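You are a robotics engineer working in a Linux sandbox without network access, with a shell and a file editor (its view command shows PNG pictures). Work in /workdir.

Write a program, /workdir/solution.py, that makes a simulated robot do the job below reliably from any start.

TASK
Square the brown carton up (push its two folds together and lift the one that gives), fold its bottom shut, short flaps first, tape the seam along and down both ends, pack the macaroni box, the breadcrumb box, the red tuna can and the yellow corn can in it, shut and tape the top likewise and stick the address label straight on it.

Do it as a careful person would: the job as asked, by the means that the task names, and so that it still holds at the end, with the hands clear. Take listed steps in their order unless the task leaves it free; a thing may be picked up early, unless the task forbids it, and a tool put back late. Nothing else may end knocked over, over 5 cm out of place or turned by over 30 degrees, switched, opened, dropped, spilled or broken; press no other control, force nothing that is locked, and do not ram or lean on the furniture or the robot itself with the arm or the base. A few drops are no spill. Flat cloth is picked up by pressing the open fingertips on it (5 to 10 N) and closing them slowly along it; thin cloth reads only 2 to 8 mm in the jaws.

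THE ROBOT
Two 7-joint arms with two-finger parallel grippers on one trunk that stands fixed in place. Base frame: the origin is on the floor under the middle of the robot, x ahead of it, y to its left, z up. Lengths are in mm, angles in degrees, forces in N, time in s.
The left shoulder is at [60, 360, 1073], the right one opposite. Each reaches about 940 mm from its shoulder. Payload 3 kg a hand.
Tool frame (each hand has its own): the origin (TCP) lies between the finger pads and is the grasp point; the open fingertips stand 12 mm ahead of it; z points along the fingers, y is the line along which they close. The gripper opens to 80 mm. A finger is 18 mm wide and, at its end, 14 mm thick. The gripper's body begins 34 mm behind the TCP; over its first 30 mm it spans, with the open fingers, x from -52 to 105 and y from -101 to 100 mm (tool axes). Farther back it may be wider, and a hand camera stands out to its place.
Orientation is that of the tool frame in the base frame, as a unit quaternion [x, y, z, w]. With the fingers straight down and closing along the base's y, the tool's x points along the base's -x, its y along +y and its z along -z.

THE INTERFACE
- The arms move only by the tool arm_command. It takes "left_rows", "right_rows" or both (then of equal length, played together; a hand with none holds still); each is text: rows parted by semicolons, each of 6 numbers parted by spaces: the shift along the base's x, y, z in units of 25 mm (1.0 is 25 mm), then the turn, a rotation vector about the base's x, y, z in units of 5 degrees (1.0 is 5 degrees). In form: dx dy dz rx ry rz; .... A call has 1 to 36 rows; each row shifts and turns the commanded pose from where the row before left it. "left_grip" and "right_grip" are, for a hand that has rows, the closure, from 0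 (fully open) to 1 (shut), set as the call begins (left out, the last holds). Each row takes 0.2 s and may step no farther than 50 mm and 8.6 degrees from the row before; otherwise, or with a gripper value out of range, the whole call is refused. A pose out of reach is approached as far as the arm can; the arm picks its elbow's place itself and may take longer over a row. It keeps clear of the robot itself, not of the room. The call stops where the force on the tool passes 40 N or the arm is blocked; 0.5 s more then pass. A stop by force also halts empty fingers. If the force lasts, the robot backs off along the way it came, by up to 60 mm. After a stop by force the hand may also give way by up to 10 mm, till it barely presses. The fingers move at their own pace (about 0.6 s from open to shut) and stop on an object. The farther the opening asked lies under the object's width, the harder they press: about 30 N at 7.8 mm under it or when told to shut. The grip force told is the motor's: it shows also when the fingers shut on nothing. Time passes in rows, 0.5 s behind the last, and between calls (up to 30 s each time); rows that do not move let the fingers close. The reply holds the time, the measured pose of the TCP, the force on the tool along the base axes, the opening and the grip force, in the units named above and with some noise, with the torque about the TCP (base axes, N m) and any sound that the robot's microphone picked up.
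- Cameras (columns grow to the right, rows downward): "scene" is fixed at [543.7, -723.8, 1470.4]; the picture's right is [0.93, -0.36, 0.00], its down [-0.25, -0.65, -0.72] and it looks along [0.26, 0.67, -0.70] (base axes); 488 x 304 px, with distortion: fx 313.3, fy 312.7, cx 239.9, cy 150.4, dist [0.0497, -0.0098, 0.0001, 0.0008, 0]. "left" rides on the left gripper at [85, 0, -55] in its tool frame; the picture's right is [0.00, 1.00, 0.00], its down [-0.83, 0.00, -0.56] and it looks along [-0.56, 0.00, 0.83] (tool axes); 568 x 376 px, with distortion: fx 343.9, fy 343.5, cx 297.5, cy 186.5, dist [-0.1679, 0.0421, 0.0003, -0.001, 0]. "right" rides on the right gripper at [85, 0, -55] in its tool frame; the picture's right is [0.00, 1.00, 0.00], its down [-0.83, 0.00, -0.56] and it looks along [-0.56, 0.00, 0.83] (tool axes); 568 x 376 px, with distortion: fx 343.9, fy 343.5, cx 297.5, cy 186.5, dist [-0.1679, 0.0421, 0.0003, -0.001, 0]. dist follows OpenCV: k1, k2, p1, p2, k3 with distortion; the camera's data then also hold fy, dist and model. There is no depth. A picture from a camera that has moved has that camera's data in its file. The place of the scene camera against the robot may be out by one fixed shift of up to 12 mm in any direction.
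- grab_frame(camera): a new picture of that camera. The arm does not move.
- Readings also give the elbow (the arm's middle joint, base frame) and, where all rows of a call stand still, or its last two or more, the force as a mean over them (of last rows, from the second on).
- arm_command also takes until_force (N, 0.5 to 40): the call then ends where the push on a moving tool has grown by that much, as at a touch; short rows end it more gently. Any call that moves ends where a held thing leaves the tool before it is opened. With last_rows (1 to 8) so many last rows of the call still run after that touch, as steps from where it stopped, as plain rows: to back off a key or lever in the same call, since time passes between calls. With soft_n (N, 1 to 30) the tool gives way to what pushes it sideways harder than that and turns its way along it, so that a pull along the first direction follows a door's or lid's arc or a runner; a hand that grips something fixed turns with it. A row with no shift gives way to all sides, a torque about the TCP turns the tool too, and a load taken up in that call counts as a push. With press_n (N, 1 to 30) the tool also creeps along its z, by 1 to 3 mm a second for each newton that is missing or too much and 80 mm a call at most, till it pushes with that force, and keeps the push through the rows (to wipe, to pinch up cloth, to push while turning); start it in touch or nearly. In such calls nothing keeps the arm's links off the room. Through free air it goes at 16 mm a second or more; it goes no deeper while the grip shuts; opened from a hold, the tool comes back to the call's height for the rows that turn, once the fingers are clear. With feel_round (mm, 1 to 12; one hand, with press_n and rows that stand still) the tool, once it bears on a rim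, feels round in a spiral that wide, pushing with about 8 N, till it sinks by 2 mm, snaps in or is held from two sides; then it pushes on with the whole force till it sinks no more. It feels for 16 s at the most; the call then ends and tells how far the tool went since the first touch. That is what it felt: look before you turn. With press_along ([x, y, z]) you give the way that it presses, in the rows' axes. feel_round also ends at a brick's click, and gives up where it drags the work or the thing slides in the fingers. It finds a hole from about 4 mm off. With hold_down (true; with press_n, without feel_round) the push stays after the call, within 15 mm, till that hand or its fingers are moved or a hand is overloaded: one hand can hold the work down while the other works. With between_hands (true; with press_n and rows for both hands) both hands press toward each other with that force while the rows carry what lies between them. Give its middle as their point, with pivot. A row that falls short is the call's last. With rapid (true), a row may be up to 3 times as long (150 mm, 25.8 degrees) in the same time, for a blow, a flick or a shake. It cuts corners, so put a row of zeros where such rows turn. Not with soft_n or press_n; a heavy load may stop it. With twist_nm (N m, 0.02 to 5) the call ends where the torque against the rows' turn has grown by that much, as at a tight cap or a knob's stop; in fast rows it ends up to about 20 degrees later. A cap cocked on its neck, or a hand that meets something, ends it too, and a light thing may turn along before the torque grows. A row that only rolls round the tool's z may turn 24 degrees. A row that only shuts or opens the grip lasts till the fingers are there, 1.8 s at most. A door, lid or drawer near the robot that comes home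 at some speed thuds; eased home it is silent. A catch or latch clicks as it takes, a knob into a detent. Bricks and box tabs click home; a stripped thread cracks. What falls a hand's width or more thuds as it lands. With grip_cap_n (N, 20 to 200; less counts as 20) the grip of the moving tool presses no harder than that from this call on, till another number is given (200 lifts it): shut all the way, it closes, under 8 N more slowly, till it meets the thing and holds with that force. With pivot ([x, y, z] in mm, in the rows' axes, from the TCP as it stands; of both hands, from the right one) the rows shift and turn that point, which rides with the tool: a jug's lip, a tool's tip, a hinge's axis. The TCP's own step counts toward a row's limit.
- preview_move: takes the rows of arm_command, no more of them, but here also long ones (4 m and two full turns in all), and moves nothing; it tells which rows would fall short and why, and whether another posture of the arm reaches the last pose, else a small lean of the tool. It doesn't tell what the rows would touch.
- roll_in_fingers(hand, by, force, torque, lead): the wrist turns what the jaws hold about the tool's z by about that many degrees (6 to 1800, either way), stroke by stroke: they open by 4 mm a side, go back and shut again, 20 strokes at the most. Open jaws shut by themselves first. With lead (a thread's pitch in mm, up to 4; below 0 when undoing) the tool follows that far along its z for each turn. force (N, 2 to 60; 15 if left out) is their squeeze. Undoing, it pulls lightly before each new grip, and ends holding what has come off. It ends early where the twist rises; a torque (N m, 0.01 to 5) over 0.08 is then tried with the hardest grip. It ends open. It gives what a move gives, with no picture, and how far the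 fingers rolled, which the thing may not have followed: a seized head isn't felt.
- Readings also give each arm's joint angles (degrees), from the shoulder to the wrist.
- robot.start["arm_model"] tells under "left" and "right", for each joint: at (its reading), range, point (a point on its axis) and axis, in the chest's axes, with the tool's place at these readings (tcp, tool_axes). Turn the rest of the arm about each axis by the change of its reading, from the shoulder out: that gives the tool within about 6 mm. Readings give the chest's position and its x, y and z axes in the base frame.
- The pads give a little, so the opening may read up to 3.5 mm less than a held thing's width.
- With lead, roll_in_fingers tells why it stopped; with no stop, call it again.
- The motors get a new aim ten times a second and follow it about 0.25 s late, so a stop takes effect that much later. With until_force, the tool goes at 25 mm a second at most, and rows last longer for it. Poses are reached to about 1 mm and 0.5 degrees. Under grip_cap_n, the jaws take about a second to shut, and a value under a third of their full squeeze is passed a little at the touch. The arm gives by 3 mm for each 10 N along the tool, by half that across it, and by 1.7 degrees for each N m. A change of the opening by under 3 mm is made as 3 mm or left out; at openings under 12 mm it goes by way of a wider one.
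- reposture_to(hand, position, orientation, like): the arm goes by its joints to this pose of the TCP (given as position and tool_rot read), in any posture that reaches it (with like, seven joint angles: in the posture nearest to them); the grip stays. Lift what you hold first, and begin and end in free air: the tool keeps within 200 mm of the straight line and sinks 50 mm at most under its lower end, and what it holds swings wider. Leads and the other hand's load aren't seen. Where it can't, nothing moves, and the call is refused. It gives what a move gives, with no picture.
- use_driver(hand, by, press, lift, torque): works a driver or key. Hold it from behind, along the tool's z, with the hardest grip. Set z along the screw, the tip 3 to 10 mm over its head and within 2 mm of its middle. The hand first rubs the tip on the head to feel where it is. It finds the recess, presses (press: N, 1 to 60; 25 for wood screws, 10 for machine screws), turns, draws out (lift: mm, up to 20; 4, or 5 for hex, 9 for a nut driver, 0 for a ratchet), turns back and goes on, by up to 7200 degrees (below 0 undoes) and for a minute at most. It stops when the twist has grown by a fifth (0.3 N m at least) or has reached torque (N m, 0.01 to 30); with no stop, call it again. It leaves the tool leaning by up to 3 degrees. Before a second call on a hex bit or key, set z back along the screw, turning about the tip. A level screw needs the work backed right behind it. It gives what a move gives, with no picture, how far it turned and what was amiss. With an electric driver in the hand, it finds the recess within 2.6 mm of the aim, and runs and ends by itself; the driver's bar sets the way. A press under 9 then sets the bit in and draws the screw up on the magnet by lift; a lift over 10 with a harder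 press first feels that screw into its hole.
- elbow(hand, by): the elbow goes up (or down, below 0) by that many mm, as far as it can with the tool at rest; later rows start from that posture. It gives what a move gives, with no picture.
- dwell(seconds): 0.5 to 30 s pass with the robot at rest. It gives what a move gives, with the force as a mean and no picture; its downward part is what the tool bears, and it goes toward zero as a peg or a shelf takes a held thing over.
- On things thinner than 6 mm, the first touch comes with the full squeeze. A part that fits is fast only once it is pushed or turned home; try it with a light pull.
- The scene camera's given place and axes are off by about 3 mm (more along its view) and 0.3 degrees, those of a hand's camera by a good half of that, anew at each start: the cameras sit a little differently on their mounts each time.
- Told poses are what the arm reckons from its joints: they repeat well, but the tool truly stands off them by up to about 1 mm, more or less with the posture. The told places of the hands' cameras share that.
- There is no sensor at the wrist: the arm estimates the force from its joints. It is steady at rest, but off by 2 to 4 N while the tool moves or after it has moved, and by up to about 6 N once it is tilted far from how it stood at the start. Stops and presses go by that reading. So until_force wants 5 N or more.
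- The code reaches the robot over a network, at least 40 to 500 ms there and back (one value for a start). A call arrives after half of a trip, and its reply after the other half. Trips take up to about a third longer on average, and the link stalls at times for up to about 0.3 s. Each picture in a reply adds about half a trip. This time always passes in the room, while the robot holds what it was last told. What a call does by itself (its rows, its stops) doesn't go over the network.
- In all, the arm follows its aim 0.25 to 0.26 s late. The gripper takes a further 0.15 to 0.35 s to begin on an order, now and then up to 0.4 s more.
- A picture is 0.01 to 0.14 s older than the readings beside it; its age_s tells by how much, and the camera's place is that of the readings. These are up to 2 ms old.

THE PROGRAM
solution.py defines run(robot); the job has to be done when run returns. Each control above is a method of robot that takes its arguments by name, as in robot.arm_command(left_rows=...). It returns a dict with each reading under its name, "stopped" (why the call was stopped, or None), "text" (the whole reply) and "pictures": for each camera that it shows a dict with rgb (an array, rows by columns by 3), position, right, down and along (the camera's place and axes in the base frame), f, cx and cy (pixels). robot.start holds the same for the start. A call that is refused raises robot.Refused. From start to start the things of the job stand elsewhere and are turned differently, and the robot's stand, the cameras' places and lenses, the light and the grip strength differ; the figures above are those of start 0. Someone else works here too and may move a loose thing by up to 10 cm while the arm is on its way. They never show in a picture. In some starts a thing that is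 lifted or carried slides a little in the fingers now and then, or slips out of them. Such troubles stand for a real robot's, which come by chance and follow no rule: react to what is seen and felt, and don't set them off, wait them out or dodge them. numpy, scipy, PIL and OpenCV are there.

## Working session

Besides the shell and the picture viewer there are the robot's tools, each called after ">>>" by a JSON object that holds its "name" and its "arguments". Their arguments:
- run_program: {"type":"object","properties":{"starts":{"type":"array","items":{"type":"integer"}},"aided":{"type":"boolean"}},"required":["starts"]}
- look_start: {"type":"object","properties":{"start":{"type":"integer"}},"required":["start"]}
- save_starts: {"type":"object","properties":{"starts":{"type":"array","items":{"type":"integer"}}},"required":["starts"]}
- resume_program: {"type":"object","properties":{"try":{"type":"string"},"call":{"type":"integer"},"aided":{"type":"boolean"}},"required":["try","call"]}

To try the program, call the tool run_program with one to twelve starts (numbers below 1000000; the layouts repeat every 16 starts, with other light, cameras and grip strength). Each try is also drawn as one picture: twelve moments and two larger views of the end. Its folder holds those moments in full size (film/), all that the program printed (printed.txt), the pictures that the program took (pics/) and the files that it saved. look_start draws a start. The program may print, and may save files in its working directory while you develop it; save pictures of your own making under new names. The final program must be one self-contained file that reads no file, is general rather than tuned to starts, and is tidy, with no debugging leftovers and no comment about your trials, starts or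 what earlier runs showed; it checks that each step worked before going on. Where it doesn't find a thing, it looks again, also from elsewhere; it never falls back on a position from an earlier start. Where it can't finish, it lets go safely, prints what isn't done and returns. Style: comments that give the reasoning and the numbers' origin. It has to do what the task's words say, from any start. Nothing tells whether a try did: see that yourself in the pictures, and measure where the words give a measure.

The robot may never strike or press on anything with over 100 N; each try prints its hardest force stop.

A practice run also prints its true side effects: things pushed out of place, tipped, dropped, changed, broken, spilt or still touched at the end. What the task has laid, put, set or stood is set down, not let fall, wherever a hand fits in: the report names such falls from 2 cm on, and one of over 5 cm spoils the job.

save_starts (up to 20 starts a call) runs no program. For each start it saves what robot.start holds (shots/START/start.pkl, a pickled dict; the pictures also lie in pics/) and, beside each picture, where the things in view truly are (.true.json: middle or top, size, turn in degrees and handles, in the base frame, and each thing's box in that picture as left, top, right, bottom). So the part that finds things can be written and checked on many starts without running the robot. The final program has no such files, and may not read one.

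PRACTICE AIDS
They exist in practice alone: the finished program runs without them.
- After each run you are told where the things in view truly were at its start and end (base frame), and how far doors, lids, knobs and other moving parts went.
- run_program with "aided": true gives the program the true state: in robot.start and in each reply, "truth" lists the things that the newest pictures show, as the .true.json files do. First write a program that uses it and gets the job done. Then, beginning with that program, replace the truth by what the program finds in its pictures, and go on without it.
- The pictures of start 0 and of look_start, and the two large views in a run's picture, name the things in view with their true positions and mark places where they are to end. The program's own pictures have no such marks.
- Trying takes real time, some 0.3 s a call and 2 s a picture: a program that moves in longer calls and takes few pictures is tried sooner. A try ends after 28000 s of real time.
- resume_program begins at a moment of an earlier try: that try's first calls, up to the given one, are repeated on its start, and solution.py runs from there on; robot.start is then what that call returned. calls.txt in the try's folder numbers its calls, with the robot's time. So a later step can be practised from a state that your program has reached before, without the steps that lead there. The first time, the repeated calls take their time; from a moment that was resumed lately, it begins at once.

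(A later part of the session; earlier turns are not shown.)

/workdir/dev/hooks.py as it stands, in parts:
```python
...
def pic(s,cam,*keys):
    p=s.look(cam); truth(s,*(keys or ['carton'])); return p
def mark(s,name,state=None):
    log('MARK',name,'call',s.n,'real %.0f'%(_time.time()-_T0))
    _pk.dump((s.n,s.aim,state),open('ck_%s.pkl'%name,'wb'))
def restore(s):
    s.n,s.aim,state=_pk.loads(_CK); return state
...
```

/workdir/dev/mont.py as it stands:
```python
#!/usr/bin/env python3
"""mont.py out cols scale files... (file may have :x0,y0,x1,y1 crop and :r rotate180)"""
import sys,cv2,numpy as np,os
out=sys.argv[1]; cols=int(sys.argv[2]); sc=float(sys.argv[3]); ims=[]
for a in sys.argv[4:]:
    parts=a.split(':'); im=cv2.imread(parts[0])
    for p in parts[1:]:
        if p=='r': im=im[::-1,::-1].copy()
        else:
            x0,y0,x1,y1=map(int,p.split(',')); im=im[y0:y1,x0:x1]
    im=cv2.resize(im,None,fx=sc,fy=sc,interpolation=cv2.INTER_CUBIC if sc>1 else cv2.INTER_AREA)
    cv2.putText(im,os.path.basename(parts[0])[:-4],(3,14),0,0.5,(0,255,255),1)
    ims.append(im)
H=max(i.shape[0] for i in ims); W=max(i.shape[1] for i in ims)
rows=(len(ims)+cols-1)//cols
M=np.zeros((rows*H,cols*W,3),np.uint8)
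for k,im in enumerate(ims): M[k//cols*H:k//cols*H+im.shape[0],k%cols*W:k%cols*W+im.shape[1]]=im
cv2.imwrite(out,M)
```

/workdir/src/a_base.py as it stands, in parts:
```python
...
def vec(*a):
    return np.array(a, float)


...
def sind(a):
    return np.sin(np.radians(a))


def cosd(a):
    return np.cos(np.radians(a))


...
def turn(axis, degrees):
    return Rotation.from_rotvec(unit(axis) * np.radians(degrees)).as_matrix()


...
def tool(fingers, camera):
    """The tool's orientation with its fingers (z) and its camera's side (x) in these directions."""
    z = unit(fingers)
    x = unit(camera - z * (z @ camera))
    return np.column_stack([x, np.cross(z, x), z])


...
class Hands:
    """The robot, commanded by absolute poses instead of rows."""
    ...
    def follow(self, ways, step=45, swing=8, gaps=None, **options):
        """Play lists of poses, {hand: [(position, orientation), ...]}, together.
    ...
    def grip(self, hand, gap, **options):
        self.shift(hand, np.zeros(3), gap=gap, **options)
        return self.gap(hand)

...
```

View /tmp/m.png

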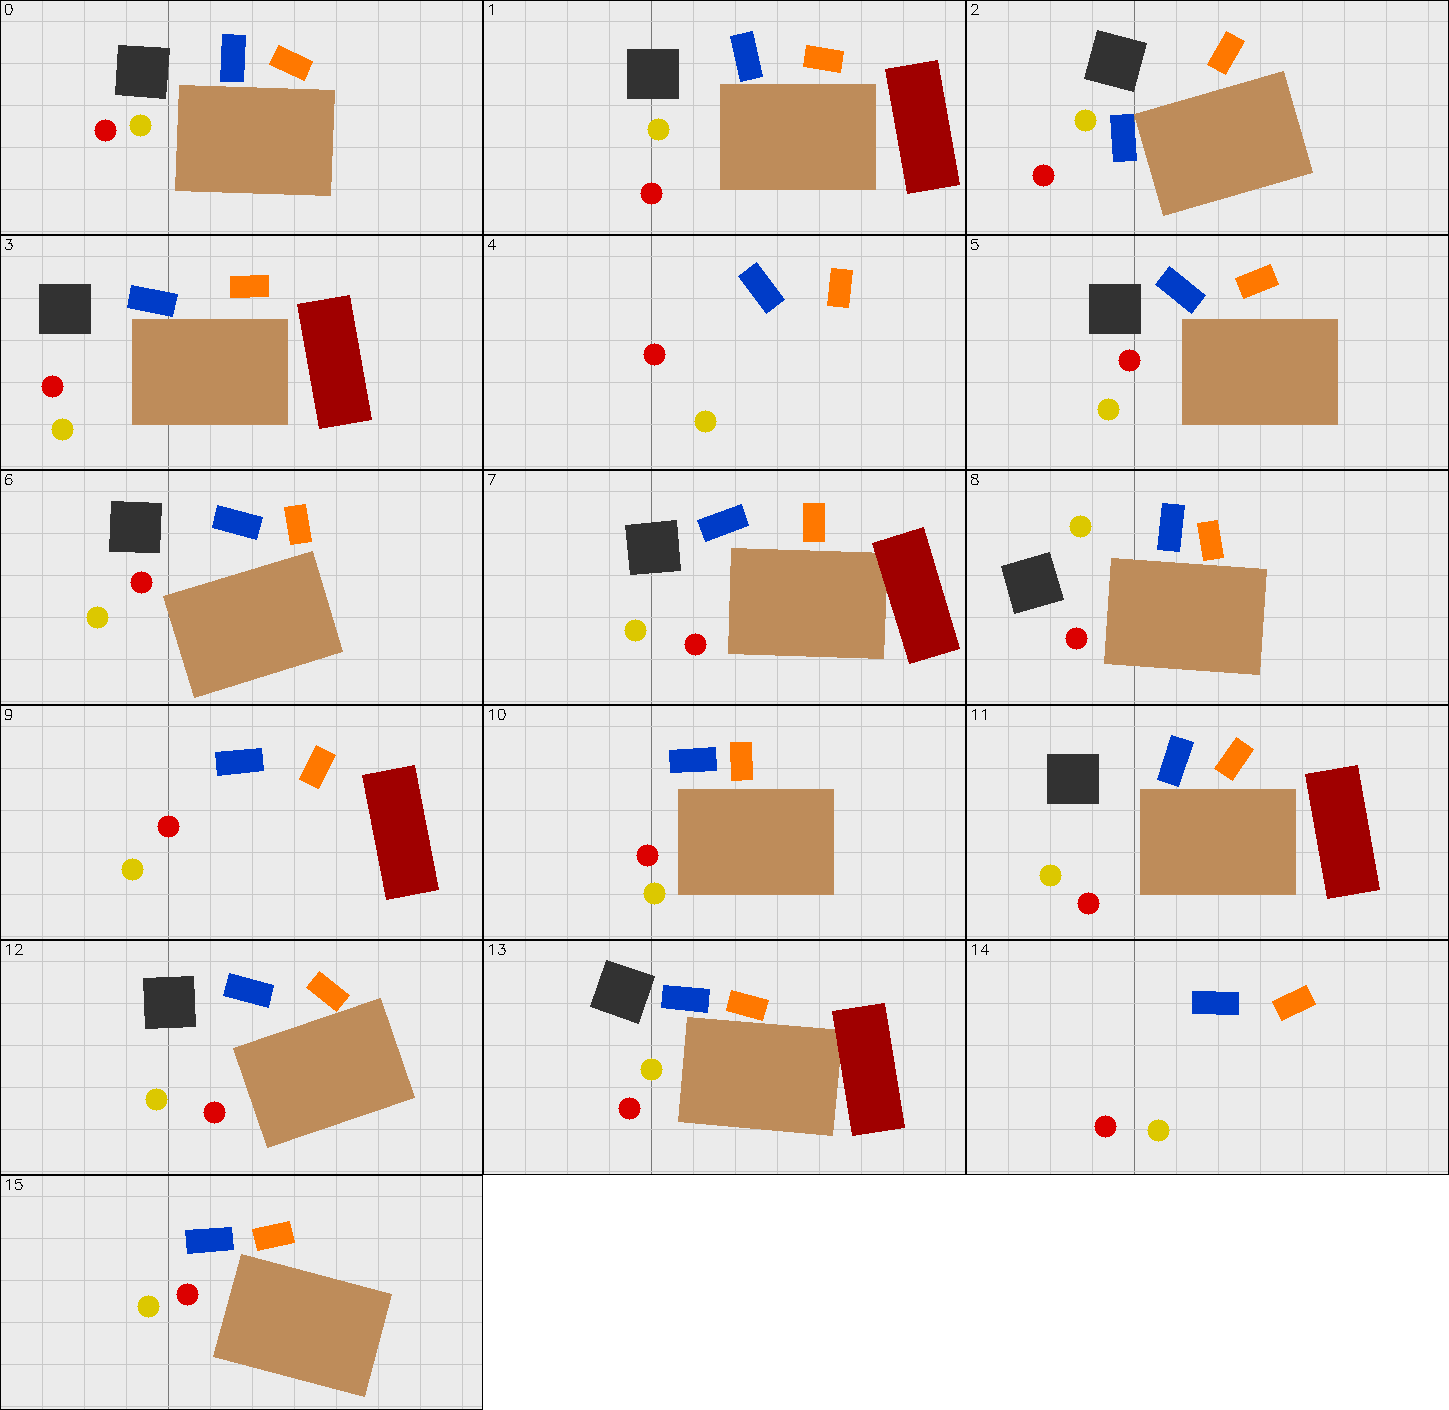

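```bash
cd /workdir; cat > dev/g7.py <<'EOF'
DOWN=tool(-Z,-X)
SIDE={L:1,R:-1}
def side_tool(h,pitch): return tool(vec(0,-SIDE[h]*cosd(pitch),-sind(pitch)),Z)
def edge(p,rot,side): return p-12*rot[:,2]-9*side*rot[:,0],rot
def run(robot):
    b=Hands(robot); restore(b)
    c=vec(673,-127,930.5)
    def pin(tip,p,az=0):
        rot=turn(Z,az)@tool(vec(cosd(p),0,-sind(p)),Y); return tip-12*rot[:,2],rot
    b.follow({L:[(vec(665,100,1020),tool(-Z,-Y)),(vec(700,145,1020),DOWN)]}); pic(b,L,'label')
    tip=vec(806,145,825)
    b.follow({L:[(vec(700,145,1000),tool(-Z,Y)),pin(tip+vec(-60,0,60),42)]},gaps={L:40})
    b.follow({L:[pin(tip+vec(-30,0,6),42),pin(tip,42)]},step=10); pic(b,L,'label')
    mark(b,'at')
    b.grip(L,0); pic(b,L,'label')
    b.follow({L:[pin(tip+vec(0,0,10),42)]},step=3); pic(b,L,'label')
    b.follow({L:[pin(tip+vec(-20,0,40),42)]},step=6); pic(b,L,'label')
    b.follow({L:[pin(tip+vec(-100,0,100),42)]},step=10); pic(b,L,'label')
    b.follow({L:[pin(vec(650,100,1020),42),pin(c+vec(-60,35,90),42)]},step=20); pic(b,L,'label'); pic(b,R,'label')
    mark(b,'held')
EOF
dev/b g7.py 26 taped
```

```text
026_start11 MARK taped call 125 real 336
```

>>> {"name": "resume_program", "arguments": {"try": "026_start11", "call": 125, "aided": true}}

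```text
start 11: the program ran to its end; ended at 300 s after 16 calls; force stops 0; side effects: kit label is still touched; picture: runs/027_start11/film.png
truly, at the start (base frame, mm): brown carton middle [723.0, -125.0, 752.0], turned -90.0 degrees; macaroni box middle [917.0, -98.0, 770.0], turned 162.0 degrees; brown carton inside top [678.0, -125.0, 828.0], turned -90.0 degrees; breadcrumb box middle [922.0, -239.0, 767.0], turned 145.0 degrees; red tuna can middle [578.0, 109.0, 769.0], turned 2.0 degrees; yellow corn can middle [645.0, 199.0, 771.0], turned 38.0 degrees; address label middle [848.0, 145.0, 825.0], turned -90.0 degrees; brown carton back bottom flap middle [634.0, -275.0, 761.0], turned to 0.0 degrees (shut 90.0, open 0.0); brown carton back wall middle [723.0, -275.0, 761.0], turned to 178.0 degrees (shut 90.0, open 0.0); brown carton front bottom flap middle [634.0, -125.0, 752.0], turned to 0.0 degrees (shut 90.0, open 0.0); brown carton left bottom flap middle [638.0, -90.0, 758.0], turned to 0.0 degrees (shut 90.0, open 0.0); brown carton back top flap middle [812.0, -275.0, 761.0], turned to 0.0 degrees (shut 90.0, open 0.0); brown carton left wall middle [723.0, -90.0, 758.0], turned to 2.0 degrees (shut 90.0, open 0.0); red tape gun middle [747.0, -496.0, 779.0], turned 10.0 degrees; brown carton front top flap middle [812.0, -125.0, 752.0], turned to 0.0 degrees (shut 90.0, open 0.0); label feeder middle [874.0, 145.0, 787.0], turned -90.0 degrees
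truly, at the end (base frame, mm): brown carton middle [674.0, -204.0, 876.0], turned 3.0 degrees; macaroni box middle [917.0, -98.0, 770.0], turned 162.0 degrees; brown carton inside top [670.0, -127.0, 921.0], turned 3.0 degrees; breadcrumb box middle [922.0, -239.0, 767.0], turned 145.0 degrees; red tuna can middle [578.0, 109.0, 769.0], turned 2.0 degrees; yellow corn can middle [645.0, 199.0, 771.0], turned 38.0 degrees; address label middle [642.0, -92.0, 984.0], turned -90.0 degrees; brown carton left bottom flap middle [599.0, -133.0, 923.0], turned to 90.0 degrees (shut 90.0, open 0.0); brown carton back bottom flap middle [674.0, -88.0, 927.0], turned to 90.3 degrees (shut 90.0, open 0.0); brown carton front bottom flap middle [672.0, -166.0, 927.0], turned to 90.3 degrees (shut 90.0, open 0.0); brown carton left wall middle [561.0, -133.0, 876.0], turned to 87.5 degrees (shut 90.0, open 0.0); brown carton back wall middle [672.0, -50.0, 876.0], turned to 92.5 degrees (shut 90.0, open 0.0); brown carton right bottom flap middle [746.0, -121.0, 923.0], turned to 90.0 degrees (shut 90.0, open 0.0); red tape gun middle [748.0, -499.0, 779.0], turned 10.0 degrees; brown carton right wall middle [784.0, -120.0, 876.0], turned to 87.5 degrees (shut 90.0, open 0.0); brown carton back top flap middle [672.0, -51.0, 788.0], turned to 2.0 degrees (shut 90.0, open 0.0)
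truly, parts that move: brown carton back bottom flap turns from 90 (shut) to 0 (open) degrees: 0 at the start, -33.6 to 90.3 on the way, 90.3 at the end; brown carton back wall turns from 90 (shut) to 0 (open) degrees: 178 at the start, 92.5 to 178 on the way, 92.5 at the end; brown carton front bottom flap turns from 90 (shut) to 0 (open) degrees: 0 at the start, -35 to 90.3 on the way, 90.3 at the end; brown carton left bottom flap turns from 90 (shut) to 0 (open) degrees: 0 at the start, 0 to 101.8 on the way, 90 at the end; brown carton back top flap turns from 90 (shut) to 0 (open) degrees: 0 at the start, -0.6 to 2.3 on the way, 2 at the end; brown carton left wall turns from 90 (shut) to 0 (open) degrees: 2 at the start, 2 to 87.5 on the way, 87.5 at the end; brown carton front top flap turns from 90 (shut) to 0 (open) degrees: 0 at the start, 0 to 4.1 on the way, 0.6 at the end; brown carton right bottom flap turns from 90 (shut) to 0 (open) degrees: 77 at the start, 77 to 101.2 on the way, 90 at the end
```

```bash
cd /workdir; d=$(dev/last); cut -c1-220 $d/log.txt; python3 dev/mont.py /tmp/m.png 3 0.9 $(ls $d/pics/*.png | tail -8)
```

```text
#126 t278 l e1.2/0.2 700.8 145.9 1020.0 F 0.1 -1.1 -2.2 T -0.13 -0.12 0.13 g80.0 q 21 24 -3 91 1 63 17 
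#127 pic left
   TRUTH address label [848, 145, 825] y-90 t0; label feeder [874, 145, 787] y-90 t0
#128 t284 l e2.7/0.2 738.4 147.3 892.9 F 1.6 -0.6 -2.9 T -0.13 -0.26 0.29 g40.0 q 57 47 -50 112 -41 -17 -13 
#129 t287 l e1.6/0.2 798.2 146.1 833.5 F -1.1 0.1 -2.9 T -0.06 -0.37 0.11 g40.0 q 44 58 -40 95 -39 -13 -13 
#130 pic left
   TRUTH address label [848, 145, 825] y-90 t0; label feeder [874, 145, 787] y-90 t0
MARK at call 130 real 208
#131 t289 l e15.1/1.5 800.1 145.6 847.8 F -4.2 1.6 18.2 T -0.09 -0.98 0.01 g0.7 q 46 58 -42 95 -38 -15 -13 
#132 pic left
   TRUTH address label [853, 144, 836] y-90 t0; label feeder [876, 144, 787] y-90 t0
#133 t290 l e7.4/1.0 801.2 145.6 849.1 F 5.2 -1.7 5.8 T 0.00 -0.84 0.16 g0.2 q 44 57 -41 95 -39 -14 -13 
#134 pic left
   TRUTH address label [854, 144, 837] y-90 t0; label feeder [876, 144, 787] y-90 t0
#135 t292 l e1.4/0.2 778.0 146.1 872.9 F 0.6 -0.3 -3.0 T 0.01 -0.24 0.15 g0.2 q 47 51 -42 102 -41 -13 -14 
#136 pic left
   TRUTH address label [829, 145, 849] y-90 t24; label feeder [876, 144, 787] y-90 t0
#137 t295 l e1.8/0.2 698.4 146.2 932.7 F -1.1 -0.5 -2.4 T -0.16 -0.30 0.16 g0.2 q 67 40 -57 122 -40 -16 -15 
#138 pic left
   TRUTH address label [735, 145, 888] y-90 t53; label feeder [876, 144, 787] y-90 t0
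#139 t299 l e1.3/0.5 605.3 -91.6 1028.3 F -0.7 -0.3 -2.7 T -0.08 -0.36 0.19 g0.2 q 90 30 -54 111 -33 17 -13 
#140 pic left
   TRUTH address label [642, -92, 984] y-90 t54
#141 pic right
   TRUTH address label [642, -92, 984] y-90 t54
MARK held call 141 real 240
```

View /tmp/m.png

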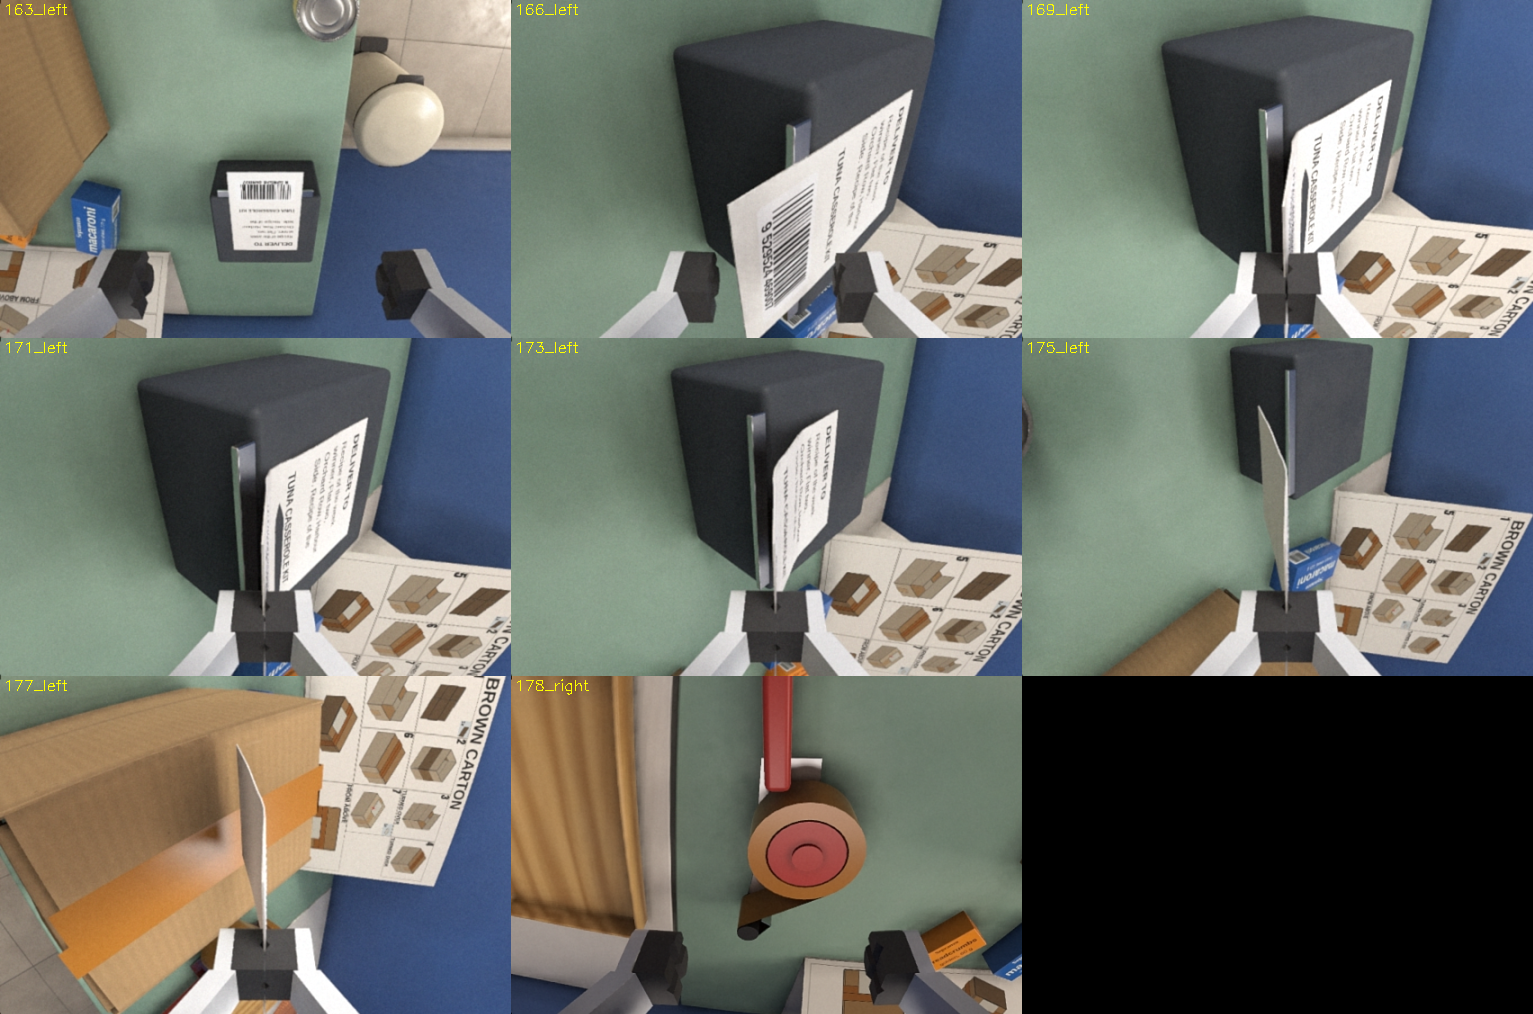

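```bash
cd /workdir; python3 dev/mont.py /tmp/m.png 2 4 runs/024_start11/pics/195_left.png:0,0,120,260 runs/027_start11/pics/177_left.png:330,0,568,260
cat > dev/g8.py <<'EOF'
DOWN=tool(-Z,-X)
SIDE={L:1,R:-1}
def side_tool(h,pitch): return tool(vec(0,-SIDE[h]*cosd(pitch),-sind(pitch)),Z)
def edge(p,rot,side): return p-12*rot[:,2]-9*side*rot[:,0],rot
def run(robot):
    b=Hands(robot); restore(b)
    c=vec(673,-127,930.5); T=turn(Z,3)
    def pin(x,z,p=42):
        rot=T@tool(vec(cosd(p),0,-sind(p)),Y); return c+T@vec(x,33,z)-12*rot[:,2],rot
    def S(x,y,w,p=38): return edge(c+T@vec(x,y,w),T@side_tool(R,p),-1)
    far=45
    def A(a,r): return pin(far-r*cosd(a),r*sind(a))
    b.follow({L:[A(52,115)]}); 
    b.follow({L:[A(52,104),A(40,103.5)]},step=5); pic(b,L,'label')
    b.follow({L:[A(25,102.5),A(11,99)]},step=5); pic(b,L,'label')
    b.follow({R:[(vec(700,-400,1060),tool(-Z,Y)),S(30,-60,80),S(30,33,25)]},gaps={R:0})
    b.follow({R:[S(30,33,-5)]},step=6); pic(b,L,'label')
    b.grip(L,12); pic(b,L,'label')
    p,rot=b.aim[L]
    b.follow({L:[(p-rot[:,2]*10,rot)]},step=3)
    b.follow({L:[(p-rot[:,2]*30,rot)]},step=3); pic(b,L,'label')
    b.follow({L:[(p-rot[:,2]*120,rot)]})
    for x in (-10,-50):
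        q=b.aim[R][0]; b.follow({R:[(q+Z*45,b.aim[R][1]),S(x,33,40)]}); b.follow({R:[S(x,33,-5)]},step=8); pic(b,L,'label')
    b.follow({R:[S(-50,33,40),S(0,-150,100)]})
    b.follow({L:[(c+vec(-50,0,170),DOWN)]}); pic(b,L,'label')
EOF
dev/b g8.py 27 held
```

```text
027_start11 MARK held call 141 real 240
```

View /tmp/m.png

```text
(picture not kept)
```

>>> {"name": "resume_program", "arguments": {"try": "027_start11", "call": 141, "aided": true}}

```text
start 11: the program ran to its end; ended at 330 s after 23 calls; force stops 0; side effects: none; picture: runs/028_start11/film.png
truly, at the start (base frame, mm): brown carton middle [723.0, -125.0, 752.0], turned -90.0 degrees; macaroni box middle [917.0, -98.0, 770.0], turned 162.0 degrees; brown carton inside top [678.0, -125.0, 828.0], turned -90.0 degrees; breadcrumb box middle [922.0, -239.0, 767.0], turned 145.0 degrees; red tuna can middle [578.0, 109.0, 769.0], turned 2.0 degrees; yellow corn can middle [645.0, 199.0, 771.0], turned 38.0 degrees; address label middle [848.0, 145.0, 825.0], turned -90.0 degrees; brown carton back bottom flap middle [634.0, -275.0, 761.0], turned to 0.0 degrees (shut 90.0, open 0.0); brown carton back wall middle [723.0, -275.0, 761.0], turned to 178.0 degrees (shut 90.0, open 0.0); brown carton front bottom flap middle [634.0, -125.0, 752.0], turned to 0.0 degrees (shut 90.0, open 0.0); brown carton left bottom flap middle [638.0, -90.0, 758.0], turned to 0.0 degrees (shut 90.0, open 0.0); brown carton back top flap middle [812.0, -275.0, 761.0], turned to 0.0 degrees (shut 90.0, open 0.0); brown carton left wall middle [723.0, -90.0, 758.0], turned to 2.0 degrees (shut 90.0, open 0.0); red tape gun middle [747.0, -496.0, 779.0], turned 10.0 degrees; brown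 carton front top flap middle [812.0, -125.0, 752.0], turned to 0.0 degrees (shut 90.0, open 0.0); label feeder middle [874.0, 145.0, 787.0], turned -90.0 degrees
truly, at the end (base frame, mm): brown carton middle [674.0, -203.0, 876.0], turned 3.0 degrees; macaroni box middle [917.0, -98.0, 770.0], turned 162.0 degrees; brown carton inside top [669.0, -126.0, 921.0], turned 3.0 degrees; breadcrumb box middle [922.0, -239.0, 767.0], turned 145.0 degrees; red tuna can middle [578.0, 109.0, 769.0], turned 2.0 degrees; yellow corn can middle [645.0, 199.0, 771.0], turned 38.0 degrees; address label middle [658.0, -95.0, 929.0], turned -86.0 degrees; brown carton front bottom flap middle [671.0, -165.0, 927.0], turned to 90.2 degrees (shut 90.0, open 0.0); brown carton left bottom flap middle [599.0, -132.0, 923.0], turned to 89.9 degrees (shut 90.0, open 0.0); brown carton back bottom flap middle [673.0, -87.0, 927.0], turned to 90.2 degrees (shut 90.0, open 0.0); brown carton right bottom flap middle [746.0, -120.0, 923.0], turned to 89.9 degrees (shut 90.0, open 0.0); brown carton left wall middle [561.0, -132.0, 876.0], turned to 87.4 degrees (shut 90.0, open 0.0); brown carton back wall middle [671.0, -49.0, 876.0], turned to 92.6 degrees (shut 90.0, open 0.0); brown carton right wall middle [784.0, -119.0, 876.0], turned to 87.4 degrees (shut 90.0, open 0.0); brown carton front top flap middle [674.0, -203.0, 788.0], turned to 0.5 degrees (shut 90.0, open 0.0); brown carton left top flap middle [561.0, -132.0, 792.0], turned to -0.0 degrees (shut 90.0, open 0.0)
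truly, parts that move: brown carton back bottom flap turns from 90 (shut) to 0 (open) degrees: 0 at the start, 0 to 90.3 on the way, 90.2 at the end; brown carton back wall turns from 90 (shut) to 0 (open) degrees: 178 at the start, 92.5 to 178 on the way, 92.6 at the end; brown carton front bottom flap turns from 90 (shut) to 0 (open) degrees: 0 at the start, 0 to 90.3 on the way, 90.2 at the end; brown carton left bottom flap turns from 90 (shut) to 0 (open) degrees: 0 at the start, 0 to 90 on the way, 89.9 at the end; brown carton back top flap turns from 90 (shut) to 0 (open) degrees: 0 at the start, 0 to 2 on the way, 1.3 at the end; brown carton left wall turns from 90 (shut) to 0 (open) degrees: 2 at the start, 2 to 87.5 on the way, 87.4 at the end; brown carton front top flap turns from 90 (shut) to 0 (open) degrees: 0 at the start, 0 to 0.7 on the way, 0.5 at the end; brown carton right bottom flap turns from 90 (shut) to 0 (open) degrees: 90 at the start, 89.9 to 90 on the way, 89.9 at the end
```

```bash
cd /workdir; d=$(dev/last); cut -c1-220 $d/log.txt; python3 dev/mont.py /tmp/a.png 3 0.9 $(ls $d/pics/*.png | tail -8)
```

```text
#142 t300 l e1.6/0.3 637.4 -95.0 1030.2 F -0.5 -1.5 -1.4 T -0.11 -0.24 0.31 g0.2 q 84 33 -49 105 -28 20 -15 
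#143 t303 l e1.3/0.1 629.2 -95.7 1004.8 F 0.2 -1.3 -2.7 T 0.02 -0.31 0.27 g0.2 q 85 35 -50 106 -29 18 -12 
#144 pic left
   TRUTH address label [673, -94, 967] y-87 t43
#145 t306 l e1.1/0.1 610.8 -96.3 957.3 F 0.0 -0.8 -2.8 T -0.05 -0.34 0.35 g0.2 q 88 40 -53 110 -28 13 -8 
#146 pic left
   TRUTH address label [664, -95, 943] y-87 t1
#147 t311 r e1.7/0.4 701.7 -97.7 969.0 F -1.4 0.6 1.3 T -0.19 -0.22 -0.43 g0.0 q 2 31 11 98 57 57 63 
#148 t313 r e4.3/0.6 702.1 -97.6 944.1 F -2.4 0.5 9.6 T -0.31 -0.06 -0.16 g0.0 q 2 33 11 98 58 56 60 
#149 pic left
   TRUTH address label [664, -94, 943] y-86 t3; label feeder [876, 144, 787] y-90 t0
#150 t314 l e1.0/0.2 610.5 -96.3 957.6 F 0.0 -0.1 -2.9 T -0.16 -0.37 0.20 g12.2 q 88 40 -53 110 -28 13 -8 
#151 pic left
   TRUTH address label [662, -94, 940] y-86 t3; label feeder [876, 144, 787] y-90 t0
#152 t316 l e0.6/0.1 603.2 -97.2 964.4 F 0.0 -1.1 -3.0 T -0.01 -0.33 0.14 g12.2 q 90 39 -54 111 -29 14 -7 
#153 t318 l e1.3/0.2 588.9 -97.5 977.5 F 0.1 -0.8 -3.2 T -0.13 -0.32 0.16 g12.2 q 93 37 -56 113 -30 15 -7 
#154 pic left
   TRUTH address label [659, -95, 930] y-86 t3; label feeder [876, 144, 787] y-90 t0
#155 t319 l e1.8/0.1 522.6 -100.8 1037.9 F 0.0 -0.6 -1.7 T -0.04 -0.24 0.23 g12.2 q 111 25 -67 120 -37 24 -3 
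#156 t320 r e1.5/0.4 662.0 -99.9 984.7 F -1.6 0.7 1.2 T -0.33 -0.07 -0.36 g0.0 q 1 23 12 107 59 56 61 
#157 t322 r e4.3/0.6 662.6 -99.7 943.9 F -2.4 -0.9 9.9 T -0.05 -0.21 -0.31 g0.0 q 1 27 12 107 61 54 57 
#158 pic left
   TRUTH address label [659, -95, 929] y-86 t0; label feeder [876, 144, 787] y-90 t0
#159 t323 r e2.2/0.4 622.0 -102.6 984.4 F -2.6 1.1 0.9 T -0.24 -0.20 -0.47 g0.0 q 1 17 13 116 62 55 58 
#160 t325 r e4.4/0.6 622.8 -102.0 943.9 F -2.0 0.6 10.5 T -0.35 -0.18 -0.23 g0.0 q 1 21 13 116 64 53 54 
#161 pic left
   TRUTH address label [659, -95, 929] y-86 t0
#162 t327 r e2.0/0.4 681.9 -282.3 1044.1 F -2.0 1.2 0.1 T -0.19 -0.12 -0.49 g0.0 q -10 20 4 101 51 76 59 
#163 t330 l e1.9/0.3 622.9 -125.2 1099.9 F -0.3 -0.9 -0.5 T -0.09 -0.27 0.23 g12.2 q 63 45 -42 55 29 87 29 
#164 pic left
   TRUTH address label [658, -95, 929] y-86 t0
```

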